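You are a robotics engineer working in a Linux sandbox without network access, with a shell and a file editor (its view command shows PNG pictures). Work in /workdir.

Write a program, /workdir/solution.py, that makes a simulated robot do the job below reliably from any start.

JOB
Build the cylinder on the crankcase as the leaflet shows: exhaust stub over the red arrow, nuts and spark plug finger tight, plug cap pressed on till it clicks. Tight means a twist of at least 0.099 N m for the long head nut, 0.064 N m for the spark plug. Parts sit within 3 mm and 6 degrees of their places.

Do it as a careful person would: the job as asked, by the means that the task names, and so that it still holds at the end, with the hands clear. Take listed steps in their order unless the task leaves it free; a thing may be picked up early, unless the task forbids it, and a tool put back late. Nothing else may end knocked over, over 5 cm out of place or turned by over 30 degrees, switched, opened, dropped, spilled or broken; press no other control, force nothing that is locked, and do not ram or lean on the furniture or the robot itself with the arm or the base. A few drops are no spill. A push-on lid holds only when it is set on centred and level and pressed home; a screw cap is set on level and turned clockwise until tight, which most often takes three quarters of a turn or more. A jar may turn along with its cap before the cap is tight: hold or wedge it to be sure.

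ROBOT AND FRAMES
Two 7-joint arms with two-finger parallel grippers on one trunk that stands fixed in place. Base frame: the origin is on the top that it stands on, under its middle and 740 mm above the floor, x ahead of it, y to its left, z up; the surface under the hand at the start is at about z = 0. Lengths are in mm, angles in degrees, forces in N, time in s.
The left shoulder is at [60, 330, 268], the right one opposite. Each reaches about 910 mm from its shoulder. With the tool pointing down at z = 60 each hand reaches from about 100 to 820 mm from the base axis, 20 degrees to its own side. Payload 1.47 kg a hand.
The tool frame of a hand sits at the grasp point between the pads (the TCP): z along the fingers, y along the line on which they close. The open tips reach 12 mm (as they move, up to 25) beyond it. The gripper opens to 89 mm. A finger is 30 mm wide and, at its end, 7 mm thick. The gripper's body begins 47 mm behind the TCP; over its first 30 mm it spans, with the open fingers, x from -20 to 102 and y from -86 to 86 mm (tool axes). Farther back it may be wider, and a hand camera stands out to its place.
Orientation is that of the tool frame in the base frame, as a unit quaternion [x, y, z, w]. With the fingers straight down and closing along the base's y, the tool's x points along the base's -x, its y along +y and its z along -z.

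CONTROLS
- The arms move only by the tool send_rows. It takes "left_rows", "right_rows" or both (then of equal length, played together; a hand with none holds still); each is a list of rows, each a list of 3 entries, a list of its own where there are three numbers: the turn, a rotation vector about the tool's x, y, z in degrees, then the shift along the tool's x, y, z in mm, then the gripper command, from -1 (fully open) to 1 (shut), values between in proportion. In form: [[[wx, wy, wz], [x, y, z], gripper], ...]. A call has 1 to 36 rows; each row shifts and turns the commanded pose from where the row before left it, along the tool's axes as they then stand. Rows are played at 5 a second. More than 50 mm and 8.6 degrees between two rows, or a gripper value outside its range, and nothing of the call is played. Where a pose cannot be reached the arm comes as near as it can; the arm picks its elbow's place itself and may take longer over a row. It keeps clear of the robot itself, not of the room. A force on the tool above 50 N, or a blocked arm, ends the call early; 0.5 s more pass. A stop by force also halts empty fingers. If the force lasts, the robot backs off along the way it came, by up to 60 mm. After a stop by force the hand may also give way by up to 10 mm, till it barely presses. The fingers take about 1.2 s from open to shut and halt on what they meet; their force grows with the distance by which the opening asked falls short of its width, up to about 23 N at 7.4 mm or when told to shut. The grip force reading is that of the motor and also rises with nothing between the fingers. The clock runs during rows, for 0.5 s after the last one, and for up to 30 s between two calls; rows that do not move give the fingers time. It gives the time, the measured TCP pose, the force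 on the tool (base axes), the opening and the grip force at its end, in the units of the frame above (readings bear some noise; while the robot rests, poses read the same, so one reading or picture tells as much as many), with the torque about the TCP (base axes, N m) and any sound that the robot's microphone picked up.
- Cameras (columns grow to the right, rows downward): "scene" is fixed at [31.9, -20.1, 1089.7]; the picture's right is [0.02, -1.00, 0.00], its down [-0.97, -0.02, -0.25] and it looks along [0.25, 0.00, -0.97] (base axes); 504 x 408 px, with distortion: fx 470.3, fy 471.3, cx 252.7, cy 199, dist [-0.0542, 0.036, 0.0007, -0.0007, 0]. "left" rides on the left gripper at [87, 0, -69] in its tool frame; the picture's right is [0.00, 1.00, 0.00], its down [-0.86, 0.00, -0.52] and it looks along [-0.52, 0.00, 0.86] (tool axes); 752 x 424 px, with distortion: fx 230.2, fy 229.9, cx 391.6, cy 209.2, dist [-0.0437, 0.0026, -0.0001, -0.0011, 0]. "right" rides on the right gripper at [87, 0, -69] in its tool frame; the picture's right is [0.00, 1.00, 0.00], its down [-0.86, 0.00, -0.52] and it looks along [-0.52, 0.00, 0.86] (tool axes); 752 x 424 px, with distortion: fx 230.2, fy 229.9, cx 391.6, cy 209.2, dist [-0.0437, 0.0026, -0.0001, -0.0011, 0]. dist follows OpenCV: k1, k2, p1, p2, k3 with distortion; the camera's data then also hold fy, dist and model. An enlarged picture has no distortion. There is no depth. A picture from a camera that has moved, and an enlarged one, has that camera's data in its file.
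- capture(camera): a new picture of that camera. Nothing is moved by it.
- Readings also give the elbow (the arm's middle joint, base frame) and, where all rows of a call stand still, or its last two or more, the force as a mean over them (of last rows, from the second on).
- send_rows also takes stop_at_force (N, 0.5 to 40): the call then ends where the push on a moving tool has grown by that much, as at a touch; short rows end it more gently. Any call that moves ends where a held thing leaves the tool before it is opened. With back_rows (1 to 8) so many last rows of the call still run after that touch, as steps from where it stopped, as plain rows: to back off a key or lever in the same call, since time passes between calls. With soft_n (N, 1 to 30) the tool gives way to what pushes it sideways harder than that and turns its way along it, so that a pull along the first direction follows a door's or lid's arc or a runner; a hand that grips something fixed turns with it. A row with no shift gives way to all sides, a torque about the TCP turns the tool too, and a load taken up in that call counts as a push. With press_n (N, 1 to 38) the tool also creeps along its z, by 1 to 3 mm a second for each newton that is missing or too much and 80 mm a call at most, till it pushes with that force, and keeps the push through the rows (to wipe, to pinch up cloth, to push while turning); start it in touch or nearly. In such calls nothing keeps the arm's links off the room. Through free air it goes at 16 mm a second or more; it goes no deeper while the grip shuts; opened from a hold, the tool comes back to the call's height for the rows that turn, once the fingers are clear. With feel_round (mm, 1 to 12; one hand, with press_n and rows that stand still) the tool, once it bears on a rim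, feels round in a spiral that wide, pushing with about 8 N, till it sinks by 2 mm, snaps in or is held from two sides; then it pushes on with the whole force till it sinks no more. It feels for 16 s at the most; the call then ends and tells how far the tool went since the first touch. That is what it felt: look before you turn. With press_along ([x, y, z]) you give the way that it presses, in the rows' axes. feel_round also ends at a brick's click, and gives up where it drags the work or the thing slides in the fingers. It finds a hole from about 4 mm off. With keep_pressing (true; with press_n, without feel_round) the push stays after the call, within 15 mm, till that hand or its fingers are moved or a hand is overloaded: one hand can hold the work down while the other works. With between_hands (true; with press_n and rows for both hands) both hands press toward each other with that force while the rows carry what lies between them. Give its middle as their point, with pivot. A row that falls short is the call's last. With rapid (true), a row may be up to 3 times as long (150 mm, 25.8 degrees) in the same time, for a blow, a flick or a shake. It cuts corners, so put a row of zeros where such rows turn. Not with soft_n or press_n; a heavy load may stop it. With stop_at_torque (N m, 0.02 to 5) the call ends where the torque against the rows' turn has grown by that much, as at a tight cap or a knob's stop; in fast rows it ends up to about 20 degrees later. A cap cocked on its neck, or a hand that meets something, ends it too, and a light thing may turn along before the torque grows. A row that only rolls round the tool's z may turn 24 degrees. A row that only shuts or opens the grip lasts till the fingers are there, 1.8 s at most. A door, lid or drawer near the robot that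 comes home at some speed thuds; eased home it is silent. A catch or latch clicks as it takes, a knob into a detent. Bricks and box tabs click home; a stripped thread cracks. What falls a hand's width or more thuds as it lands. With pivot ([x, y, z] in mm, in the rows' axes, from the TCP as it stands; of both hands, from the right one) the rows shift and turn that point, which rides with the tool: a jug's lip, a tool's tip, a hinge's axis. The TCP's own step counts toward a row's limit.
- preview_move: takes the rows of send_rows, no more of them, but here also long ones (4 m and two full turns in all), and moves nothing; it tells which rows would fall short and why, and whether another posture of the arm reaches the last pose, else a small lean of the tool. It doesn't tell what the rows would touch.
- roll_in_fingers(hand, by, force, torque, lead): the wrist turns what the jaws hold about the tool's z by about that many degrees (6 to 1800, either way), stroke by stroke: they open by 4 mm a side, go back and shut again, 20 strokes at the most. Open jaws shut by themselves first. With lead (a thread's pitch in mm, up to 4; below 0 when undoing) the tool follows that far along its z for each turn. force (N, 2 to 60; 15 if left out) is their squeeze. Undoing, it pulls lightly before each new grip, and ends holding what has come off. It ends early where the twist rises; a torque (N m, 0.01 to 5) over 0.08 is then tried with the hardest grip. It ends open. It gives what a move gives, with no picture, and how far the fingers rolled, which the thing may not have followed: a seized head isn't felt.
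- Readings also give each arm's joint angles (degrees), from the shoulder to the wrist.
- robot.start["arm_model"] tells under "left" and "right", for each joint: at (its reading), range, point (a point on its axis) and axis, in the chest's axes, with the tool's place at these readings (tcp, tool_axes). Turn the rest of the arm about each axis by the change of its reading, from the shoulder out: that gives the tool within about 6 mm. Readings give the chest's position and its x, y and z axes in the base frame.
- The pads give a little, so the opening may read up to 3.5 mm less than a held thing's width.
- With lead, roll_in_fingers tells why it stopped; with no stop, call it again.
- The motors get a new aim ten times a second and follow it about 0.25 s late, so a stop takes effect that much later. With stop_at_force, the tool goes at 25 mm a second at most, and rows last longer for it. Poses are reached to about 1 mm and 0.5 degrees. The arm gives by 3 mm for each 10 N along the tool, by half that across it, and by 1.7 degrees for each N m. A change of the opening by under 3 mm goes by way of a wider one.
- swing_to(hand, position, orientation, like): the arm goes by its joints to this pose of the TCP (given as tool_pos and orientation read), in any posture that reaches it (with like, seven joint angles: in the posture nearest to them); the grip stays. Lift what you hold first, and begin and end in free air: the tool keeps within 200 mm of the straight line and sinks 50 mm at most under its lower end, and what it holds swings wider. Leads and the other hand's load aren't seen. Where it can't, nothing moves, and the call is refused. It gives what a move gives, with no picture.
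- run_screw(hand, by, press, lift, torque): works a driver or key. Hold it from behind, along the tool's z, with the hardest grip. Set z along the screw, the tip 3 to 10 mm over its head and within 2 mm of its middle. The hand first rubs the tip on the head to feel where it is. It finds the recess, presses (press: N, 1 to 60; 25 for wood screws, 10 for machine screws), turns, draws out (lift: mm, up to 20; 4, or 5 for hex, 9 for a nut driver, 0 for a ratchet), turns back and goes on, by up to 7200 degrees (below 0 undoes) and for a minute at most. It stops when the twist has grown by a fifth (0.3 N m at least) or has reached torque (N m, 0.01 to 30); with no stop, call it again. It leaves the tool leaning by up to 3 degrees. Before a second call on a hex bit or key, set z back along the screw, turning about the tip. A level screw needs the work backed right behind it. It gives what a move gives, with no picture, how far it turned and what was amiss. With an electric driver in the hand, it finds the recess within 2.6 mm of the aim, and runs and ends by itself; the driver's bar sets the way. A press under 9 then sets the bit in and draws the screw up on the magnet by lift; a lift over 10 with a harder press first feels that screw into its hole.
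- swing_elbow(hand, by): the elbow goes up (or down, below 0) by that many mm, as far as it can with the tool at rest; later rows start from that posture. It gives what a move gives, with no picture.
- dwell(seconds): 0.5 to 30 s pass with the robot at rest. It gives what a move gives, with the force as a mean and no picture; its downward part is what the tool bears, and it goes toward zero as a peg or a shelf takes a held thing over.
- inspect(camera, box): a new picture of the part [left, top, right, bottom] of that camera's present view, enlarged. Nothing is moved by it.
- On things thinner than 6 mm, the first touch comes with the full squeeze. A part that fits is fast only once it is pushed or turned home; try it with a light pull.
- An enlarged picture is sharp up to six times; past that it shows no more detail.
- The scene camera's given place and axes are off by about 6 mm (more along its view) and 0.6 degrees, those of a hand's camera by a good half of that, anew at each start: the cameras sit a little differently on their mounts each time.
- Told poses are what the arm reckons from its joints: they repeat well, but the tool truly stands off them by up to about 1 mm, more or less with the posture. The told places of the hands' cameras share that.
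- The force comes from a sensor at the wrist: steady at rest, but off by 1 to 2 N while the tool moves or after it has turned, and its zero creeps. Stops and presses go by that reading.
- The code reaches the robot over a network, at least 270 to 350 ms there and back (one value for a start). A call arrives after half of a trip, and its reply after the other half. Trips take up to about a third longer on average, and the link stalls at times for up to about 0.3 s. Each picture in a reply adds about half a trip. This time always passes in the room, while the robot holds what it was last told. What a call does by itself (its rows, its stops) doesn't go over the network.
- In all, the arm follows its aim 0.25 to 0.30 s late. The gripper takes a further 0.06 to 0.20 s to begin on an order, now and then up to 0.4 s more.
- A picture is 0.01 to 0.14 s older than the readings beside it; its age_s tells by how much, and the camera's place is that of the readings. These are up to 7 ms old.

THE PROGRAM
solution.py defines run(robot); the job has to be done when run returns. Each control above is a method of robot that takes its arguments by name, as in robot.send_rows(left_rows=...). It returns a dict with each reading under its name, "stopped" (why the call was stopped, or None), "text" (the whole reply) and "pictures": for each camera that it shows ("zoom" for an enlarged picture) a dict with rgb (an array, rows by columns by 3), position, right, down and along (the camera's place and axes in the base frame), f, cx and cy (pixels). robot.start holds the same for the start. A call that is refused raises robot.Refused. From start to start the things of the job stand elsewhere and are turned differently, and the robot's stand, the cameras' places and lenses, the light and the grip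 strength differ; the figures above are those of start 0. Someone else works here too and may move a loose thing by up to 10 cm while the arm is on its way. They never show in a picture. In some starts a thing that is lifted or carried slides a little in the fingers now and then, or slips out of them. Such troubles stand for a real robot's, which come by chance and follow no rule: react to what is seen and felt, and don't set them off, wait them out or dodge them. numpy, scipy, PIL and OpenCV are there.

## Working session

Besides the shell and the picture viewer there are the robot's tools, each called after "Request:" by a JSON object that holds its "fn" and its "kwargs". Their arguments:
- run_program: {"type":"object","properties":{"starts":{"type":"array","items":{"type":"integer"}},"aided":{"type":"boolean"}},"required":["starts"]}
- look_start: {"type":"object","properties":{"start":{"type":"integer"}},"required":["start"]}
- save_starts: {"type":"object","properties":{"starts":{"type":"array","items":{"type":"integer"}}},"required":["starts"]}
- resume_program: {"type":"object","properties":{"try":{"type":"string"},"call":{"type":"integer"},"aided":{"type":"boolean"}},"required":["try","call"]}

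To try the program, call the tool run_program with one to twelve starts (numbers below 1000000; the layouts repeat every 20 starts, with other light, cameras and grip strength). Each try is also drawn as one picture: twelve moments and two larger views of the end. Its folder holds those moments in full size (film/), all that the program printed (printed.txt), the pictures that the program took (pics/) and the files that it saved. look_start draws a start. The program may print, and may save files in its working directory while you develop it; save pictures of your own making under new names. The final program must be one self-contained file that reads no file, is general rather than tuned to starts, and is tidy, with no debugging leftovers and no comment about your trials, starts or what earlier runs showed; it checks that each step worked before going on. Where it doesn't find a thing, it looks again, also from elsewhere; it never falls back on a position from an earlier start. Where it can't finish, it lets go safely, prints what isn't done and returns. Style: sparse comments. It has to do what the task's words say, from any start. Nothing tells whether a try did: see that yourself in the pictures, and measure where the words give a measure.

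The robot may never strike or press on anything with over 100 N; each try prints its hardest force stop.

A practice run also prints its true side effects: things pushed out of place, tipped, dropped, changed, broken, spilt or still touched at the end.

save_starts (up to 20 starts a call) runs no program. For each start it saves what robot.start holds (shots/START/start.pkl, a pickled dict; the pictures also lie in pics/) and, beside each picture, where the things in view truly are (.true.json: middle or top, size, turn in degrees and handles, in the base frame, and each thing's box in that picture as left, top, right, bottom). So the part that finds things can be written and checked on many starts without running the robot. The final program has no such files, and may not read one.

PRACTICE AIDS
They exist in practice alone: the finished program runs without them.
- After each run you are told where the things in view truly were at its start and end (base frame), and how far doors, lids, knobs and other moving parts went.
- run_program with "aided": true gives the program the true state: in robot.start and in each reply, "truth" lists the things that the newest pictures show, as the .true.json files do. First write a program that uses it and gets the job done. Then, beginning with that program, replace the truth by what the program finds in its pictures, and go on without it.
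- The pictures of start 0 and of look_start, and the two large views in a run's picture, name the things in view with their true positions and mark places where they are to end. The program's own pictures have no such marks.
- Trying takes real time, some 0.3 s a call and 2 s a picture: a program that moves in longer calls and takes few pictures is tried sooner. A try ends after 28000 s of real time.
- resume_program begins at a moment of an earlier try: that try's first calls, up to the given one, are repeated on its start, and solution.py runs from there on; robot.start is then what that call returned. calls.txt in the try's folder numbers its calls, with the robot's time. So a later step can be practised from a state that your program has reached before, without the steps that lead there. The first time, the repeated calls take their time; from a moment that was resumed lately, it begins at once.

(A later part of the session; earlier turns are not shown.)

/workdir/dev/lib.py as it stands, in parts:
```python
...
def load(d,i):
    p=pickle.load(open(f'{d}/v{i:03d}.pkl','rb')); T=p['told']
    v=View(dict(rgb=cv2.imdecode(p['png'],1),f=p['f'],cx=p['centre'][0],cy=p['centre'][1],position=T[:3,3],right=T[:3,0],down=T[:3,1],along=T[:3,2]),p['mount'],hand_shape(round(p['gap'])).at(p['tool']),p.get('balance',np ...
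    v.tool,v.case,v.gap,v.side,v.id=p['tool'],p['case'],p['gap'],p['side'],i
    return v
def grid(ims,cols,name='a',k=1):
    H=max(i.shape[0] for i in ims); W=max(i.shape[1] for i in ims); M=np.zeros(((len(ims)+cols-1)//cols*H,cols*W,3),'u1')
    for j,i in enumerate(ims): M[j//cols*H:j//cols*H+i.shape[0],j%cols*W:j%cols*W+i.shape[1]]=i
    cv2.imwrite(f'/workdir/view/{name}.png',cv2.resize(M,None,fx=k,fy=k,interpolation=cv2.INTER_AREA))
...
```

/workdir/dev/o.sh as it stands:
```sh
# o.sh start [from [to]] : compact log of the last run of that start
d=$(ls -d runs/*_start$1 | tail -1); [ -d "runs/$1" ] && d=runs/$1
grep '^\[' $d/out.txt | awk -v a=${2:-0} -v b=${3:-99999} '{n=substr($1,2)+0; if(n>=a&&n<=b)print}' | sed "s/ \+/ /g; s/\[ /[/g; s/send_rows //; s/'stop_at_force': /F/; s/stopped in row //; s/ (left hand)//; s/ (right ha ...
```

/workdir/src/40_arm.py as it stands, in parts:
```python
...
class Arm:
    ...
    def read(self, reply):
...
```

```bash
cd /workdir && W=230 sh dev/o.sh 82 | head -50
```

```text
[5 12s] crankcase [300.7 -5.9 0. ] 0.63
[11 26s] calibrate miss 0.19
[11 26s] cal left [2.4 2.8 -3.9] y-0 t0.2 [300.3 -9.9 0. ]
[13 33s] leaflet [512.3 -8.9 0. ] y-2 t0.0
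[14 33s] rec base gasket v6 [280. 296. 10.7] 1.0 [283.2 295.3 17. ] T[-0.2 -0.3 0.5] y0 t0
[15 33s] rec head gasket v7 [410. 296. 10.7] 0.99 [410.2 294.8 17. ] T[-0.2 0.2 0.5] y0 t0
[16 33s] rec head v8 [246. 176. 26.8] 0.85 [237. 174.4 10. ] y41 t0.0 T[0. -0.4 -0. ] y-139 t0
[17 33s] rec barrel v9 [412. 158. 56.2] 0.92 [416.9 160. 10. ] T[0.1 -0. -0. ] y0 t0
[18 33s] rec spark plug v10 [412. -84. 54.8] 0.67 [411.9 -87.9 10. ] y26 t0.0 T[1.1 -0.1 -0. ] y147 t0
[19 33s] rec dowel v11 [270. -106. 19.8] 0.84 [271.9 -102.5 10. ] T[1.1 -0.5 -0. ] y-61 t0
[20 33s] rec dowel v12 [482. -96. 19.8] 0.0 None
[20 33s] rec dowel v12 [482. -80. 19.8] 0.0 None
[20 33s] rec dowel v7 [418. 212. 19.8] 0.0 None
[20 33s] rec dowel v7 [398. 212. 19.8] 0.0 None
[20 33s] scan v5 missing [(dowel 1) (washer 4) (nut 4) (plug cap 1)]
[32 68s] calibrate miss 0.18
[32 68s] cal right [-1.2 4.9 -0.5] y0 t0.1 [299.3 -10. 0. ]
[34 75s] leaflet [512.3 -8.9 0. ] y-2 t0.0
[35 75s] rec plug cap v18 [236. -384. 48.9] 0.89 [239.1 -382.1 10. ] T[1.9 0.1 0.2] y-88 t0
[36 75s] rec nut v19 [472. -232. 24.] 0.77 [471.9 -233.4 10. ] y35 t0.0 T[1.1 0.4 0. ] y155 t0
[36 75s] rec nut v18 [182. -332. 24.] 0.76 [175.5 -335.6 -0. ] y32 t0.0 T[1.5 -0.4 0. ] y98 t0
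[37 75s] rec nut v20 [170. -154. 24.] 0.74 [162.2 -153.7 -0. ] y25 t0.0 T[0.8 -0.3 0. ] y17 t0
[38 75s] rec nut v21 [352. -188. 24.] 0.87 [355. -187.1 10. ] y36 t0.0 T[1. 0.1 0. ] y-145 t0
[39 75s] rec washer v22 [254. -140. 11.1] 1.0 [258.9 -140. 17. ] T[1.1 -0. 0.2] y0 t0
[39 75s] rec washer v22 [256. -192. 11.1] 1.0 [258.8 -195. 17. ] T[1.2 -0. 0.2] y0 t0
[39 75s] rec washer v22 [258. -248. 11.1] 1.0 [258.6 -250. 17. ] T[1.4 0. 0.2] y0 t0
[39 75s] rec washer v18 [254. -302. 11.1] 1.0 [258.6 -304.9 17. ] T[1.4 -0.1 0.2] y0 t0
[39 75s] rec dowel v18 [224. -336. 19.8] 0.71 [222.3 -337.9 10. ] T[1.7 -0.1 -0. ] y-46 t0
[39 75s] scan v17 missing []
[39 75s] == flat base gasket
[39 75s] plan right fit 23.32 [283.2 295.3 27.9] y90 open 88.8 -> [299.3 -10. 82.9] y90
[41 86s] rec base gasket v23 [283.2 295.3 17.5] 1.0 [282.3 295. 17. ] T[0.7 0. 0.5] y0 t0
[41 86s] plan right fit 22.3 [282.3 295. 27.9] y90 open 88.8 -> [299.3 -10. 82.9] y90
[45 96s] grasped 80.1 [-0.6 0. 1. ] [60. 46.8 16.3 71.1 -13. 63.8 -12.8]
[49 111s] put down [553.9 -340.9 4.5] y-60 t0.0 [10.1 14.7 -11.6 121. 4.1 44.9 -34.2]
[49 111s] plan right fit 18.14 [553.9 -340.9 15.4] y30 open 88.8 -> [299.3 -10. 87.4] y90
[51 113s] rec base gasket v24 [553.9 -340.9 0.5] 1.0 [552.9 -339.9 0. ] y-60 t0.0 T[1.1 -0.1 0.5] y-60 t0
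[51 113s] plan right fit 18.13 [552.9 -339.9 15.4] y30 open 88.8 -> [299.3 -10. 87.4] y90
[53 121s] > {F3} [8: touch] [553.1 -338.9 12.6] [0.1 0.0 0.4] 88.9
[54 125s] RECOVER the fingers missed the base gasket [552.9 -339.1 25.9] y30 t179.7 0.0 [8.2 23.7 -9.3 123.2 7.2 33.7 -36.5]
[59 135s] rec base gasket v26 [550. -360. 10.7] 1.0 [566.9 -363.5 0. ] y30 t0.0 T[1.1 0.5 0.5] y-60 t0
[59 135s] scan v25 missing []
[59 135s] plan right fit 18.99 [566.9 -363.5 15.4] y-60 open 88.8 -> [299.3 -10. 87.4] y-0
[61 141s] rec base gasket v27 [566.9 -363.5 0.5] 1.0 [567. -362.4 0. ] y30 t0.0 T[1. -0.6 0.5] y-60 t0
[61 141s] plan right fit 18.08 [567. -362.4 15.4] y-60 open 88.8 -> [299.3 -10. 87.4] y-0
[63 148s] > {F3} [5: touch] [567.3 -361.8 12.7] [-0.3 -0.1 0.5] 88.9
[64 151s] > {press_n: 3 press_along: [-0.003732409422135906 -0.002459633832253373 0.9999900096107546]} [1: the held thing left the tool] [566.7 -362.6 25.8] [0.3 -0.1 0.2] 0.0
[64 151s] RECOVER the fingers missed the base gasket [566.7 -362.6 25.8] y-60 t179.9 0.0 [0. 25.5 -3.7 119.8 2.5 34.9 54.7]
[69 161s] rec base gasket v29 [556. -354. 10.7] 1.0 [577.4 -357.2 -0. ] y29 t0.0 T[1.6 0.2 0.5] y-61 t0
[69 161s] scan v28 missing []
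```

```bash
cd /workdir && W=210 sh dev/o.sh 96 | grep -n "== dowel" ; W=210 sh dev/o.sh 96 | awk '/== dowel/{f=1} f' | head -40
```

```text
32:[39 78s] == dowel
[39 78s] == dowel
[39 78s] plan left stand 109.22 [118.2 -256.6 29.7] y45 t156.0 az-135 open 24 -> [304.6 -131.5 39.8] y-15 t156.0 az165
[45 105s] plan left stand 95.21 [118.2 -256.6 29.7] y45 t156.0 az-135 open 24 -> [304.6 -131.5 39.8] y-15 t156.0 az165
[47 121s] rec dowel v23 [111.1 -263.7 7. ] 0.56 [112. -263.3 0. ] T[-0. -0.7 -0. ] y-49 t0
[49 121s] > preview_move {} ["left hand would fall short: row 4 (row 4: the arm would meet the robots body; short by 25.0 mm and 0.0 degrees; no clear posture reaches the last pose from here)"] None None None
[50 121s] plan left stand 95.14 [117.1 -254.5 29.7] y60 t156.0 az-120 open 24 -> [299.9 -137.7 39.8] y-60 t156.0 az120
[54 143s] grasped 10.9 [0.8 0. -0.3] [52.2 17.2 27.7 124. 20.3 24. 119.9]
[56 152s] > {F3} [17: touch] [298.8 -137.5 40.1] [-0.1 0.4 0.9] 10.9
[58 156s] put down [294.9 -128.9 10.1] y-120 t0.0 [45.7 48.2 27.4 67.8 -16.4 92.5 11.8]
[58 156s] plan left fit 9.17 [294.9 -128.9 41.9] y-60 open 24 -> [220.9 20.1 96.9] y-60
[60 160s] rec dowel v24 [294.9 -128.9 17. ] 0.65 [294.3 -128.2 10. ] y-120 t0.0 T[-0.3 -0.8 -0. ] y-169 t0
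[60 160s] plan left fit 9.07 [294.3 -128.2 41.9] y-60 open 24 -> [220.9 20.1 96.9] y-60
[63 171s] grasped 10.9 [0.1 0. 0.3] [32.2 19.1 32.5 116. -13.4 48.1 11.9]
[65 179s] > {F3} [17: touch] [365.5 -9.4 42.2] [0.5 0.2 0.5] 10.9
[67 183s] put down [364.9 -8.9 9.9] y-120 t0.0 [19.9 7.7 28.3 129.3 -5.2 43.9 -8.6]
[67 183s] == plug cap
[67 183s] plan left shift 89.33 [458.3 -20.7 40.4] y180 open 33.6 -> [401.4 108.5 52.9] y120
[69 190s] rec plug cap v25 [455.3 -20.7 18.4] 0.68 [430.9 -20. 9.3] y90 t65.9 az-0 T[-0.3 -1. 0.4] y-115 t65
[71 195s] rec plug cap v26 [456.3 -20. 20.6] 0.65 [430.9 -20.2 9.7] y91 t66.2 az1 T[-0.3 -1.1 0.1] y-115 t65
[71 195s] tri [431. -20. 9.2] y90 t64.6 az-0 T[-0.1 -1. -0.2] y-115 t65
[71 195s] plan left shift 82.94 [459. -20. 43.2] y180 open 33.6 -> [401.4 108.6 53.4] y120
[75 211s] grasped 19.7 [0.1 0. 0.6] [3.2 25. 41.6 111.4 -20.9 51.3 -124.4]
[77 221s] > {F3} [17: touch] [401.0 109.0 53.7] [0.2 -0.1 0.6] 19.7
[79 224s] put down [387.4 132.8 19.4] y30 t64.6 az-60 [16.1 -1.8 16.8 139.9 0.6 41.8 152.3]
[79 224s] plan left stand 12.71 [403.7 104.7 55.5] y-60 t145.0 az120 open 33.6 -> [400.2 189.7 54.8] y-91 t150.4 az-91
[81 234s] rec plug cap v27 [400. 111.1 31.3] 0.49 [414.4 86.6 20. ] y-150 t88.8 az120 T[1.5 -3.7 -0.6] y120 t90
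[83 239s] rec plug cap v28 [400.5 110.7 20.6] 0.85 [388.1 132.7 20.3] y30 t90.1 az-60 T[0.1 -1.6 -0.3] y120 t90
[83 239s] tri [387.2 134.4 20. ] y30 t90.0 az-60 T[1. -3.3 0. ] y120 t90
[83 239s] plan left stand 10.95 [404.5 104.2 41.6] y-60 t150.0 az120 open 33.6 -> [400. 192.7 44.8] y-90 t120.0 az-90
[87 254s] grasped 19.7 [-0. 0. 0.5] [11.7 31. 34.8 99. -23.4 86.4 -4.8]
[91 270s] put down [400. 171.1 10. ] [-26.1 5.1 10.8 145.8 61.6 70.2 -149.6]
[91 270s] plan left fit 0.17 [400. 171.1 59. ] y-135 open 35 -> [249.9 -8.9 217.5] y-165
[93 275s] rec plug cap v29 [400. 171.1 37.8] 0.84 [400.4 171.8 10. ] T[-0.4 -0.8 0.2] y169 t0
[93 275s] plan left fit 0.15 [400.4 171.8 59. ] y-135 open 35 -> [249.9 -8.9 217.5] y-165
[97 284s] grasped 19.7 [0.6 0. 0.1] [-14.2 -9.5 39.3 145.7 9.5 42.1 -117.2]
[99 292s] > {F3} [17: touch] [400.7 81.5 59.1] [-0.4 0.0 0.0] 19.7
[101 296s] put down [400. 81.1 10. ] [-12.7 1.4 48.8 136.6 -1.4 42.5 -97.8]
[103 302s] > swing_elbow {} [by 46 [25.2 -20.9 30.7 126.2 10.9 71.9 -9.8]] [250.1 -8.2 279.8] [-0.4 -0.6 -0.1] 28.9
[104 302s] relocate v30 [79. 79. 79. 77.] [249.8 -8.7 0. ] [249.9 -8.9 0. ] y-0 t0.0
[104 302s] end real 476
```

```bash
cd /workdir && W=260 sh dev/o.sh 80 | awk '/== nut/{f=1} f' | head -30;  W=260 sh dev/o.sh 80 | grep "rec nut"
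```

```text
[38 70s] == nut
[39 70s] > preview_move {} ["right hand would fall short: row 5 (row 5: the arm would meet the robots body; short by 42.0 mm and 0.0 degrees; no clear posture reaches the last pose from here)"] None None None
[40 70s] > preview_move {} ["right hand would fall short: row 5 (row 5: the arm would meet the robots body; short by 34.0 mm and 0.0 degrees; no clear posture reaches the last pose from here)"] None None None
[40 70s] plan left stand 65.21 [147.2 -270.1 30.7] y-9 t150.0 az171 open 28.8 -> [344.9 -357.1 36.4] y-32 t119.5 az-32
[45 97s] > preview_move {} ["left hand would fall short: row 9 (row 9: the arm would meet the robots body; short by 36.0 mm and 0.0 degrees; no clear posture reaches the last pose from here)"] None None None
[46 97s] > preview_move {} ["left hand would fall short: row 9 (row 9: the arm would meet the robots body; short by 43.0 mm and 0.0 degrees; no clear posture reaches the last pose from here)"] None None None
[47 97s] > preview_move {} ["left hand would fall short: row 9 (row 9: the arm would meet the robots body; short by 53.0 mm and 0.0 degrees; no clear posture reaches the last pose from here)"] None None None
[48 97s] > preview_move {} ["left hand would fall short: row 11 (row 11: the arm would meet the robots body; short by 21.0 mm and 0.0 degrees; no clear posture reaches the last pose from here; it does with the tool turned by [-19.0 3.0 23.0] degrees about the 
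[49 97s] > preview_move {} ["left hand would fall short: row 9 (row 9: the arm would meet the robots body; short by 30.0 mm and 0.0 degrees; no clear posture reaches the last pose from here)"] None None None
[50 97s] > preview_move {} ["left hand would fall short: row 9 (row 9: the arm would meet the robots body; short by 35.0 mm and 0.0 degrees; no clear posture reaches the last pose from here)"] None None None
[51 97s] > preview_move {} ["left hand would fall short: row 9 (row 9: the arm would meet the robots body; short by 44.0 mm and 0.0 degrees; no clear posture reaches the last pose from here)"] None None None
[51 97s] RECOVER no hand can get at the nut [389.9 209.2 399.2] y0 t179.8 88.8 [19.2 -22.7 0.7 110.9 0.2 91.8 19.8]
[52 97s] > preview_move {} ["left hand would fall short: row 9 (row 9: the arm would meet the robots body; short by 36.0 mm and 0.0 degrees; no clear posture reaches the last pose from here)"] None None None
[53 97s] > preview_move {} ["left hand would fall short: row 9 (row 9: the arm would meet the robots body; short by 43.0 mm and 0.0 degrees; no clear posture reaches the last pose from here)"] None None None
[54 97s] > preview_move {} ["left hand would fall short: row 9 (row 9: the arm would meet the robots body; short by 53.0 mm and 0.0 degrees; no clear posture reaches the last pose from here)"] None None None
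[55 97s] > preview_move {} ["left hand would fall short: row 11 (row 11: the arm would meet the robots body; short by 21.0 mm and 0.0 degrees; no clear posture reaches the last pose from here; it does with the tool turned by [-19.0 3.0 23.0] degrees about the 
[56 97s] > preview_move {} ["left hand would fall short: row 9 (row 9: the arm would meet the robots body; short by 30.0 mm and 0.0 degrees; no clear posture reaches the last pose from here)"] None None None
[57 97s] > preview_move {} ["left hand would fall short: row 9 (row 9: the arm would meet the robots body; short by 35.0 mm and 0.0 degrees; no clear posture reaches the last pose from here)"] None None None
[58 97s] > preview_move {} ["left hand would fall short: row 9 (row 9: the arm would meet the robots body; short by 44.0 mm and 0.0 degrees; no clear posture reaches the last pose from here)"] None None None
[58 97s] plan right stand 115.4 [152.7 -271. 30.6] y-9 t145.0 az171 open 21.8 -> [376.2 -92.1 37.5] y118 t124.5 az118
[63 128s] > preview_move {} ["right hand would fall short: row 5 (row 5: the arm would meet the robots body; short by 37.0 mm and 0.0 degrees; no clear posture reaches the last pose from here)"] None None None
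[64 128s] > preview_move {} ["right hand would fall short: row 5 (row 5: the arm would meet the robots body; short by 30.0 mm and 0.0 degrees; no clear posture reaches the last pose from here)"] None None None
[65 128s] > preview_move {} ["right hand would fall short: row 8 (row 8: the arm would meet the robots body; short by 30.0 mm and 0.0 degrees; no clear posture reaches the last pose from here)"] None None None
[65 128s] plan left shift 220.14 [152.7 -271. 30.6] y171 t145.0 az171 open 28.8 -> [357.9 -78.2 41.1] y51 t145.0 az51
[70 151s] > preview_move {} ["left hand would fall short: row 9 (row 9: the arm would meet the robots body; short by 20.0 mm and 0.0 degrees; no clear posture reaches the last pose from here; it does with the tool turned by [-24.0 4.0 17.0] degrees about the b
[71 151s] > preview_move {} ["left hand would fall short: row 9 (row 9: the arm would meet the robots body; short by 27.0 mm and 0.0 degrees; no clear posture reaches the last pose from here; it does with the tool turned by [-26.0 4.0 15.0] degrees about the b
[71 151s] plan right stand 185.08 [156.7 -271.6 30.6] y-9 t145.0 az171 open 21.8 -> [376.2 -92.1 37.5] y118 t124.5 az118
[75 174s] plan left shift 309.14 [152.7 -271. 30.6] y171 t145.0 az171 open 28.8 -> [357.9 -78.2 41.1] y51 t145.0 az51
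[80 197s] > preview_move {} ["left hand would fall short: row 9 (row 9: the arm would meet the robots body; short by 60.0 mm and 0.0 degrees; no clear posture reaches the last pose from here)"] None None None
[81 197s] > preview_move {} ["left hand would fall short: row 11 (row 11: the arm would meet the robots body; short by 30.0 mm and 0.0 degrees; no clear posture reaches the last pose from here)"] None None None
[18 34s] rec nut v10 [412. -20. 24.] 0.68 [413.2 -18.3 10. ] y32 t0.0 T[-0.2 1.3 0. ] y-149 t0
[34 70s] rec nut v17 [458. -348. 24.] 0.94 [446.2 -354.8 6.2] y87 t90.9 az-3 T[0.8 -0.7 0.9] y177 t90
[35 70s] rec nut v18 [306. -322. 24.] 0.75 [306.9 -320.9 10. ] y5 t0.0 T[0.1 -1.1 0. ] y-115 t0
[36 70s] rec nut v19 [154. -266. 24.] 0.85 [131.4 -267.6 6. ] y81 t90.5 az-9 T[0.7 -1.8 1.1] y172 t90
```

```bash
cd /workdir && W=230 sh dev/o.sh 91 | awk '/== nut/{f=1} f' | head -40;  W=260 sh dev/o.sh 91 | grep " cal "; W=230 sh dev/o.sh 71 | grep -B8 -A6 "plan.*\[19[0-9]\.[0-9] -1[2-7]" | head -40
```

```text
[52 122s] == nut
[54 122s] plan left shift 114.41 [190.1 -155. 29.9] y44 t162.0 az-136 open 21.8 -> [408.6 -15. 41.2] y-46 t162.0 az134
[56 136s] rec nut v27 [196.4 -149. 5.8] 0.73 [190.9 -153.2 7.4] y134 t89.0 az43 T[-0.1 0.4 -0.6] y44 t90
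[58 140s] rec nut v28 [198.1 -146.4 7.6] 0.78 [190.4 -153.1 6.9] y134 t89.6 az43 T[0.3 0.2 0.1] y44 t90
[58 140s] tri [190.1 -153.5 6.5] y133 t90.0 az43 T[0.6 0.6 0.5] y44 t90
[60 140s] plan left shift 125.41 [194.5 -149.3 30.1] y-137 t145.0 az-137 open 21.8 -> [413.7 -17.4 40.6] y103 t145.0 az103
[62 158s] > swing_elbow {} [by 60 [5.3 13.3 51.8 132.0 39.1 40.4 -111.2]] [239.2 -107.4 117.7] [-0.3 0.2 0.6] 21.6
[63 158s] rec nut v29 [197.4 -146.6 6.5] 0.81 [190.3 -153.7 4.5] y133 t91.0 az43 T[0.4 0.8 2.6] y44 t90
[65 161s] rec nut v30 [197.6 -146.8 4.4] 0.85 [189.5 -152.1 3.8] y134 t89.0 az43 T[1.2 -0.7 3.1] y44 t90
[65 161s] tri [190.4 -153. 6.5] y133 t90.0 az43 T[0.3 0.1 0.5] y44 t90
[66 161s] plan left shift 122.03 [194.8 -148.9 30.1] y-137 t145.0 az-137 open 21.8 -> [413.7 -17.4 40.4] y103 t145.0 az103
[68 175s] > {F4} [23: touch] [200.9 -143.9 39.5] [-0.2 0.0 -0.2] 21.6
[68 175s] RECOVER the fingers met something on their way to the nut [200.9 -143.9 39.5] y-137 t145.1 az-137 21.6 [17.1 30.3 48.1 131.3 32.9 22.3 -107.8]
[71 185s] scan v31 missing [(nut 1)]
[78 199s] rec nut v33 [206. -150. 24.] 0.75 [189. -155.7 5.9] y134 t89.3 az44 T[1.7 2.7 1. ] y44 t90
[78 199s] scan v32 missing []
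[79 199s] plan right shift 100.59 [192.9 -151.9 30.1] y44 t162.0 az-136 open 21.8 -> [342.4 -321.5 41.3] y14 t162.0 az-166
[81 211s] rec nut v34 [196.3 -148.7 6. ] 0.74 [190.2 -153.6 7.4] y135 t89.0 az44 T[0.6 0.6 -0.6] y44 t90
[83 214s] rec nut v35 [197.4 -146.6 7.6] 0.8 [189.6 -154. 6.6] y-48 t89.6 az44 T[1.3 1.1 0.3] y44 t90
[83 214s] tri [189.5 -154.2 6.5] y-46 t90.0 az44 T[1.3 1.2 0.5] y44 t90
[85 214s] plan right shift 101.05 [191.9 -151.8 30.6] y44 t162.0 az-136 open 21.8 -> [410. -24.5 41.2] y44 t162.0 az-136
[87 229s] > {F4} [20: touch] [194.4 -150.4 38.6] [-0.4 -0.4 1.6] 21.6
[87 229s] RECOVER the fingers met something on their way to the nut [194.4 -150.4 38.6] y44 t161.7 az-135 21.6 [37.6 -9.9 14.8 162.3 6.6 45.6 2.4]
[91 239s] rec nut v37 [206. -152. 24.] 0.76 [189.1 -155.9 5.8] y134 t90.0 az44 T[1.7 2.9 1.2] y44 t90
[91 239s] scan v36 missing []
[92 239s] plan right shift 137.55 [194.5 -147.1 32.7] y134 t145.0 az134 open 27.0 -> [346.3 -317.9 44. ] y104 t145.0 az104
[94 257s] rec nut v38 [196.3 -148.9 5.8] 0.9 [190.7 -153.7 5.4] y135 t89.6 az44 T[0.1 0.7 1.6] y44 t90
[96 260s] rec nut v39 [197.9 -146.7 5.4] 0.91 [190.7 -154.1 5.4] y135 t88.8 az44 T[0.1 1.2 1.4] y44 t90
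[96 260s] tri [190.9 -153.9 6.5] y134 t90.0 az44 T[-0.1 1. 0.5] y44 t90
[97 260s] plan left shift 128.64 [193. -151.8 29.4] y44 t162.0 az-136 open 21.8 -> [409.9 -14.9 39.9] y-46 t162.0 az134
[103 284s] plan left shift 206.91 [195.2 -149.7 30.1] y-136 t145.0 az-136 open 21.8 -> [413.7 -17.4 40.6] y104 t145.0 az104
[105 299s] rec nut v40 [198.1 -147. 6.5] 0.81 [190.4 -153.6 4.3] y133 t90.8 az44 T[0.4 0.7 2.8] y44 t90
[107 302s] rec nut v41 [197.6 -146.7 4.2] 0.84 [189.6 -152.1 3.6] y134 t89.2 az43 T[1.2 -0.7 3.3] y44 t90
[107 302s] tri [190.5 -153. 6.5] y133 t90.0 az43 T[0.3 0.1 0.5] y44 t90
[108 302s] plan left shift 202.39 [194.9 -148.8 30.1] y-137 t145.0 az-137 open 21.8 -> [413.7 -17.4 40.4] y103 t145.0 az103
[110 320s] > {F4} [23: touch] [200.3 -144.2 39.2] [-0.7 0.1 0.4] 21.9
[110 320s] RECOVER the fingers met something on their way to the nut [200.3 -144.2 39.2] y-137 t145.2 az-137 21.9 [49.5 22. 15.3 128.3 57.2 33.3 -123.4]
[113 329s] relocate v42 [80. 80. 80. 75.] [300.1 39.9 0. ] y-1 t0.0 [300.2 39.8 0. ] y-1 t0.0
[113 329s] end real 484
[11 24s] cal left [1.6 -1.6 -0.6] y0 t0.3 [300.2 39.8 0. ] y-1 t0.0
[30 72s] cal right [-1.1 -0.4 3. ] y-0 t0.2 [299.3 39.2 0. ]
[293 834s] grasped 13.2 [0.3 0. 0.4] [-0.7 2.6 5.5 134.6 -0.4 42.9 95.9]
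[295 838s] hold v69 [76. 79.] [0.2 0.9 -0. ] [-0. -0. -2.3] 12.8 T[-0.7 -0.5 -0. ] y150 t0
[297 844s] > {F4} [8: touch] [328.5 69.3 208.9] [0.7 0.4 -3.5] 12.8
[298 854s] > {press_n: 3 feel_round: 3} [the right tool went since the first touch: [-2.4 -2.7 -1.4] 4: it sank and bears again or is held from two sides] [326.3 67.3 209.5] [0.1 0.3 0.4] 12.8
[298 854s] lowered [26.5 26.3 173.2] y150 t0.8 [25.5 2.6 30.9 117.6 -0.9 59.6 28.5]
[312 940s] > roll_in_fingers {} [fingers rolled: 207.0 strokes: 4 stopped: the twist at the wrist rose to the torque asked for] [329.5 69.2 202.6] [0.5 0.1 0.0] 21.6
[314 942s] check v70 True 0.73 [-0.1 -0.6 0. ] y12 t0.0 T[-0.5 0. 0.4] y-142 t0
[314 942s] == nut real 2341
[315 942s] plan right shift 105.23 [192.2 -151.7 30.1] y44 t162.0 az-136 open 21.8 -> [305.4 -114.7 41.2] y44 t162.0 az-136
[317 951s] rec nut v71 [196.9 -147. 6. ] 0.75 [191.9 -153.5 6.7] y136 t89.6 az45 T[-1. -0.5 0.2] y45 t90
[319 954s] rec nut v72 [199. -146.5 6.8] 0.7 [191. -154. 6.3] y135 t89.6 az45 T[-0.1 -0. 0.6] y45 t90
[319 954s] tri [191.4 -153.9 6.5] y135 t90.0 az45 T[-0.5 -0.2 0.5] y45 t90
[319 954s] plan left fit 26.86 [222.1 -219. 59. ] y-60 open 35 -> [310.2 -110. 59. ] y-60
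[325 974s] plan left fit 12.86 [222.1 -219. 59. ] y-60 open 35 -> [310.2 -110. 59. ] y-60
[327 980s] rec plug cap v73 [222.1 -219. 37.8] 0.88 [222.4 -217.5 10. ] T[-0.4 -0.5 0.2] y-70 t0
```

```bash
cd /workdir && cat dev/t8.py dev/lib.py dev/dry.py; ls dev runs/021_start91 | head -120
```

```text
# t8.py layout kind x y : nearest misses of the grasp planner
import sys; A=sys.argv; sys.argv=A[:1]
exec(open('/workdir/dev/mock.py').read())
def why(scene,things,arm,grip,way):
    fingers, body = hand_points(grip.opening)
    pads, knuckles = (apply(way[-1], points) for points in hand_points(grip.width))
    W=stepped(way[::-1], 18, 90)
    o=[scene.ground.clearance(pads)+.3, min(things.clearance(pads),*(things.clearance(apply(T,fingers)) for T in W))-.7, min(scene.ground.side_clearance(apply(T,fingers),9) for T in W)-.7,
       min(scene.ground.clearance(knuckles),*(things.clearance(apply(T,body)) for T in W))-2]
    return np.array(o)
def report(sc,j,part,top=8):
  th=sc.things(part); rows=[]; k=part.kind
  for g in list(k.grips(part.pose)):
      T=part.pose@g.hand; w=way_in(T,g.opening); y=why(sc,th,None,g,w); rows.append((-y.clip(max=0).sum()+g.cost/1000,y,g,w))
  rows.sort(key=lambda r:r[0]); seen=set(); spots=sc.free_spots(part)
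  for d,y,g,w in rows:
      T=w[-1]; key=(g.use,round(heading(T[:3,0])/30),round(180-tilt_of(T)))
      if key in seen: continue
      seen.add(key); rs=[]
      for a in j.arms:
          r=''.join('ok' if free_posture(sc,a,U) is not None else 'LIMB' if a.posture(U,1) is not None else 'MARG' if a.posture(U,0) is not None else 'X' for U in (w[0],T))
          rs.append(r+(' spot%.0f'%spot_for(sc,th,a,part,g,spots)[0] if r=='okok' and g.use!='fit' else ''))
      print(g.use,T[:3,3].round(),'face',round(heading(T[:3,0])),'lean',round((180-tilt_of(T))*np.sign(T[2,0])),'op',g.opening,'fl/side/edge/bulk',y.round(1),*rs)
      if len(seen)>=top: break
if __name__=='__main__':
  n=int(A[1]); r=Mock(n); j=r.job=Job(r); sc=j.scene=layout(n)
  for a in j.arms: a.case=sc.case
  k=eval(A[2]); part=min(sc.loose(k),key=lambda p:norm(p.centre[:2]-[float(A[3]),float(A[4])])); print(n,part.centre,part.pose[:3,2])
  for kk in STEPS[:STEPS.index(k)]:
    sc.parts=[p for p in sc.parts if p.kind is not kk]; [sc.add(kk,s) for s in kk.seats]
  sc.parts=[p for p in sc.parts if p.kind is not k or p is part]
  report(sc,j,part)
import glob, pickle, sys, json, time
for f in sorted(glob.glob('/workdir/src/*.py')): exec(compile(open(f).read(),f,'exec'))
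np.set_printoptions(precision=2,suppress=True,linewidth=170)
def overlay(view,items,name=None,k=1,flip=False):
    im=cv2.resize(view.rgb.astype('u1')[:,:,::-1],None,fx=k,fy=k,interpolation=cv2.INTER_CUBIC).copy()
    for shape,T in items:
        pts,px,al,ac,_=view.outline(shape,T)
        if len(px)==0: continue
        off,fo=view.edge_offsets(px,al,ac,4)
        for p,o,f in zip(px,off,fo):
            cv2.circle(im,tuple(int(v) for v in ((p+.5)*k-.5)*16),12,(0,255,0) if f and abs(o)<1.3 else (255,0,255),-1,cv2.LINE_AA,4)
    if flip: im=im[::-1,::-1]
    if name: cv2.imwrite(f'/workdir/view/{name}.png',im)
    return im
def ps(T): return f'{T[:3,3]} yaw {heading(T[:3,0]):.1f} tilt {tilt_of(T):.1f}'
def last(start=None):
    return sorted(glob.glob('/workdir/runs/*' if start is None else f'/workdir/runs/*_start{start}'))[-1]
def load(d,i):
    p=pickle.load(open(f'{d}/v{i:03d}.pkl','rb')); T=p['told']
    v=View(dict(rgb=cv2.imdecode(p['png'],1),f=p['f'],cx=p['centre'][0],cy=p['centre'][1],position=T[:3,3],right=T[:3,0],down=T[:3,1],along=T[:3,2]),p['mount'],hand_shape(round(p['gap'])).at(p['tool']),p.get('balance',np.ones(3)))
    v.tool,v.case,v.gap,v.side,v.id=p['tool'],p['case'],p['gap'],p['side'],i
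    return v
def grid(ims,cols,name='a',k=1):
    H=max(i.shape[0] for i in ims); W=max(i.shape[1] for i in ims); M=np.zeros(((len(ims)+cols-1)//cols*H,cols*W,3),'u1')
    for j,i in enumerate(ims): M[j//cols*H:j//cols*H+i.shape[0],j%cols*W:j%cols*W+i.shape[1]]=i
    cv2.imwrite(f'/workdir/view/{name}.png',cv2.resize(M,None,fx=k,fy=k,interpolation=cv2.INTER_AREA))
def meta(d,i): return pickle.load(open(f'{d}/v{i:03d}.pkl','rb'))
def ids(d): return [int(f[-7:-4]) for f in sorted(glob.glob(d+'/v???.pkl'))]
KN={'barrel':barrel,'copper':head_gasket,'green base':base_gasket,'cylinder head':head,'washer':washer,'dowel':dowel,'nut':nut,'cap':cap,'spark':plug}
def kind_of(t): return next((k for n,k in KN.items() if n in t['name']),None)
def true_case(tr):
    g=[t for t in tr if 'green base' in t['name']][0]['centre']; return pose([g[0]+17,g[1]-305,0])
def crop(v,items,c,r,size=300):
    p=v.project(np.asarray(c,float)); h=r*v.scale(np.asarray(c,float)); k=size/(2*h); M=np.array([[k,0,size/2-k*p[0]],[0,k,size/2-k*p[1]]])
    im=cv2.warpAffine(v.rgb.astype('u1')[:,:,::-1],M,(size,size),flags=cv2.INTER_CUBIC)
    for shape,T in items:
        pts,px,al,ac,_=v.outline(shape,T)
        if len(px)==0: continue
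        off,fo=v.edge_offsets(px,al,ac,4)
        for q,o,f in zip(px*k+M[:,2],off,fo):
            cv2.circle(im,tuple(int(x) for x in q*16),18,(0,255,0) if f and abs(o)<1.3 else (255,0,255),-1,cv2.LINE_AA,4)
    return im
# dry.py exp N.. : runs an experiment against the mock
import sys; A=sys.argv[1:]; __name__='dry'
exec(open('/workdir/dev/mock.py').read())
def log(*a): pass
def quick(r,side=0):
    j=r.job=Job(r); j.scene=layout(r.n); j.n=r.n
    for a in j.arms: a.case=j.scene.case
    arm=j.active=j.arms[side]; arm.swing(arm.lookout); j.arms=[arm,arm]
    j.search=lambda *a:None; j.examine=lambda a,p:None; j.gauge_hold=lambda a:None; j.check=lambda *a:True; j.seen_at=lambda *a:True; j.relocate=lambda a:None
    v=load('/workdir/runs/014_start7',49); arm.picture=lambda *a:v
    g=j.grasp
    def grasp(part,plan): r.width=plan.grip.width; g(part,plan)
    j.grasp=grasp
    return j,arm
for f in 'swing_elbow','dwell','preview_move':
    if not hasattr(Mock,f): setattr(Mock,f,lambda s,**k:s.st|dict(stopped=None,text=''))
exec(open(f'/workdir/dev/{A[0]}.py').read())
for n in A[1:]:
    r=Mock(int(n)); r.n=int(n); _run(r); print(n,'ok',round(r.t),r.notes[:2])
dev:
all.sh
barrels.pkl
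base0.py
build.py
debug.py
drift.py
dry.py
e1.py
e2.py
e3.py
e4.py
e5.py
e6.py
ed.py
exp.py
lib.py
limit.py
m.py
mkscene.py
mo0.pkl
mo1.pkl
mock.py
mont.py
mounts.pkl
o.sh
only_survey.py
probe.pkl
rnd.py
scan.py
scene0.pkl
scene1.pkl
scene11.pkl
scene12.pkl
scene13.pkl
scene14.pkl
scene16.pkl
scene17.pkl
scene19.pkl
scene2.pkl
scene3.pkl
scene4.pkl
scene6.pkl
scene7.pkl
scene8.pkl
scene9.pkl
state4.py
t1.py
t2.py
t3.py
t4.py
t5.py
t6.py
t7.py
t8.py
t9.py
top.py
truth.py
v.py
xbase.py

runs/021_start91:
calls.txt
film
film.png
out.txt
pics
printed.txt
solution.py
v001.pkl
v002.pkl
v003.pkl
v004.pkl
v005.pkl
v006.pkl
v007.pkl
v008.pkl
v009.pkl
v010.pkl
v011.pkl
v012.pkl
v013.pkl
v014.pkl
v015.pkl
v016.pkl
v017.pkl
v018.pkl
v019.pkl
v020.pkl
v021.pkl
v022.pkl
v023.pkl
v024.pkl
v025.pkl
v026.pkl
v027.pkl
v028.pkl
v029.pkl
v030.pkl
v031.pkl
v032.pkl
v033.pkl
v034.pkl
v035.pkl
v036.pkl
v037.pkl
v038.pkl
v039.pkl
v040.pkl
v041.pkl
v042.pkl
```

```bash
cd /workdir && cat > /tmp/a.py <<'E'
exec(open('dev/lib.py').read())
d='runs/021_start91'
ims=[]
for i in (27,29,34,38):
    v=load(d,i); ims.append(v.rgb.astype('u1')[:,:,::-1])
d='runs/021_start80'
for i in (16,19):
    v=load(d,i); ims.append(v.rgb.astype('u1')[:,:,::-1])
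grid(ims,2,'a',0.8)
E
python3 /tmp/a.py; grep -v "^trying" runs/021_start91/printed.txt | cut -c1-300 | tail; cat dev/mock.py
```

```text
the fingers met something on their way to the nut
the fingers met something on their way to the nut
the fingers met something on their way to the nut
# kinematic mock of the robot: tests planner and flow on the truth layouts
exec(open('/workdir/dev/lib.py').read())
sys.path.insert(0,'/workdir/dev'); from truth import truth
KN={'barrel':barrel,'copper':head_gasket,'green':base_gasket,'cylinder head':head,'washer':washer,'dowel':dowel,'nut':nut,'cap':cap,'spark':plug}
AZ={(7,'spark plug'):179,(17,'spark plug'):0,(16,'plug cap'):0}
def layout(s):
    if glob.glob(f'/workdir/dev/scene{s}.pkl'):
        case,lf,parts=pickle.load(open(f'/workdir/dev/scene{s}.pkl','rb')); sc=Scene(case); sc.leaflet=Shape(lf)
        sc.parts=[Part(next(k for k in STEPS if k.name==n),T) for n,T in parts]; return sc
    ts=truth(s); g=[t for t in ts if 'green base' in t['name']][0]['centre']; case=pose([g[0]+17,g[1]-305,0]); sc=Scene(case)
    lf=[t for t in ts if 'leaflet' in t['name']]
    sc.leaflet=LEAFLET.at(pose([case[0,3]+219,case[1,3],0])).plain()
    for t in ts:
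        k=next((k for n,k in KN.items() if n in t['name']),None)
        if not k: continue
        R=spin(Z,t['yaw']+90)
        if t['tilt']>35: R=spin(Z,AZ.get((s,k.name),t['yaw'])+90)@spin(X,t['tilt'])
        elif t['tilt']: R=spin(Y,-t['tilt'])@R
        T=k.centred(R,t['centre'])
        if k is barrel: T=T@pose(8*X)
        if k.height<2: T[2,3]=17
        sc.parts.append(Part(k,T))
    return sc
class Mock:
    class Refused(Exception): pass
    def __init__(s,n):
        s.start=pickle.load(open(f'/workdir/shots/{n}/start.pkl','rb')); s.t=0; s.st=dict(s.start); s.notes=[]; s.width=None; s.floor=None
    def put(s,arm,T,gap=None):
        j=arm.posture(T,0)
        if j is None: s.notes.append(f'UNREACH {arm.side} {ps(T)}')
        else: s.st[arm.side+'_joint angles']=j
        s.st[arm.side+'_tool_pos']=T[:3,3].copy(); s.st[arm.side+'_orientation']=Rotation.from_matrix(T[:3,:3]).as_quat()
        if gap is not None: s.st[arm.side+'_finger_gap']=gap
    def send_rows(s,left_rows=None,right_rows=None,**o):
        arm=s.job.arms[left_rows is None]; T=arm.aim; rows=left_rows or right_rows; assert 0<len(rows)<=36; stop=None; s.t+=0.9
        for w,d,g in rows:
            assert norm(d)<=50 and (norm(w)<=8.6 or (norm(w[:2])<1e-6 and abs(w[2])<=24)),(w,d)
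            T=T@pose(d,w); s.t+=0.2+2*('feel_round' in o)
            if 'stop_at_force' in o and arm.load and norm((T@arm.held-arm.case)[:2,3])<45:
                k=arm.load.kind; fl={nut:173,plug:147.6,cap:169.3}.get(k,k.seats[0][2,3])
                if (T@arm.held)[2,3]<fl: T=shifted(T,Z*(fl-(T@arm.held)[2,3])); stop='touch'; break
        gap=OPEN*(1-g)/2
        s.put(arm,T,s.width if gap<1 else gap)
        return s.st|dict(stopped=stop,text='heard: snap')
    def preview_move(s,**k): s.t+=.4; return dict(text='every row is in reach')
    def swing_to(s,hand,position,orientation,like):
        T=pose(position); T[:3,:3]=Rotation.from_quat(orientation).as_matrix(); s.put(s.job.arms[hand=='right'],T); s.t+=3; return s.st|dict(stopped=None,text='')
    def roll_in_fingers(s,hand,**k):
        s.t+=15; s.st[hand+'_finger_gap']=21; return s.st|dict(stopped='torque asked',text='')
def trial(n,verbose):
    r=Mock(n); j=r.job=Job(r); j.scene=layout(n)
    for a in j.arms: a.case=j.scene.case
    j.arms[0].swing(j.arms[0].lookout); j.use(j.arms[1]); out=[]
    j.search=lambda *a:None; j.examine=lambda a,p:None; j.gauge_hold=lambda a:None; j.check=lambda *a:True; cnt=[]; j.seen_at=lambda *a:True
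    g=j.grasp
    def grasp(part,plan):
        r.width=plan.grip.width; T=plan.way[-1]
        out.append(f'{part.kind.name.split()[-1][:4]}:{plan.arm.side[0]}{"" if plan.grip.use=="fit" else plan.grip.use+"%d"%(180-tilt_of(T))+"/"}{plan.cost:.0f}')
        if verbose: print(part.kind.name,plan.arm.side,plan.grip.use,round(plan.cost),ps(T),'->',ps(plan.goal@plan.grip.hand),f'roll {plan.arm.roll(T):.0f} {plan.arm.roll(plan.goal@plan.grip.hand):.0f} t={r.t:.0f}')
        g(part,plan)
    j.grasp=grasp; t=time.time()
    for k in STEPS:
        for seat in k.seats:
            if not j.scene.loose(k): j.scene.add(k,seat); continue
            try:
                j.scene.margin=MARGIN
                try: j.fit(k,seat)
                except HemmedIn: out.append('H'); j.fit(k,seat)
                j.finish(k,seat)
            except Trouble as e:
                out.append(f'!!{e}'); j.active.load=None; j.scene.add(k,seat)
    j.rise()
    print(n,f'sim {r.t:.0f} cpu {time.time()-t:.0f}',' '.join(out),r.notes[:3],flush=True)
if __name__=='__main__':
    for n in map(int,sys.argv[1:]): trial(n,len(sys.argv)==2)
```

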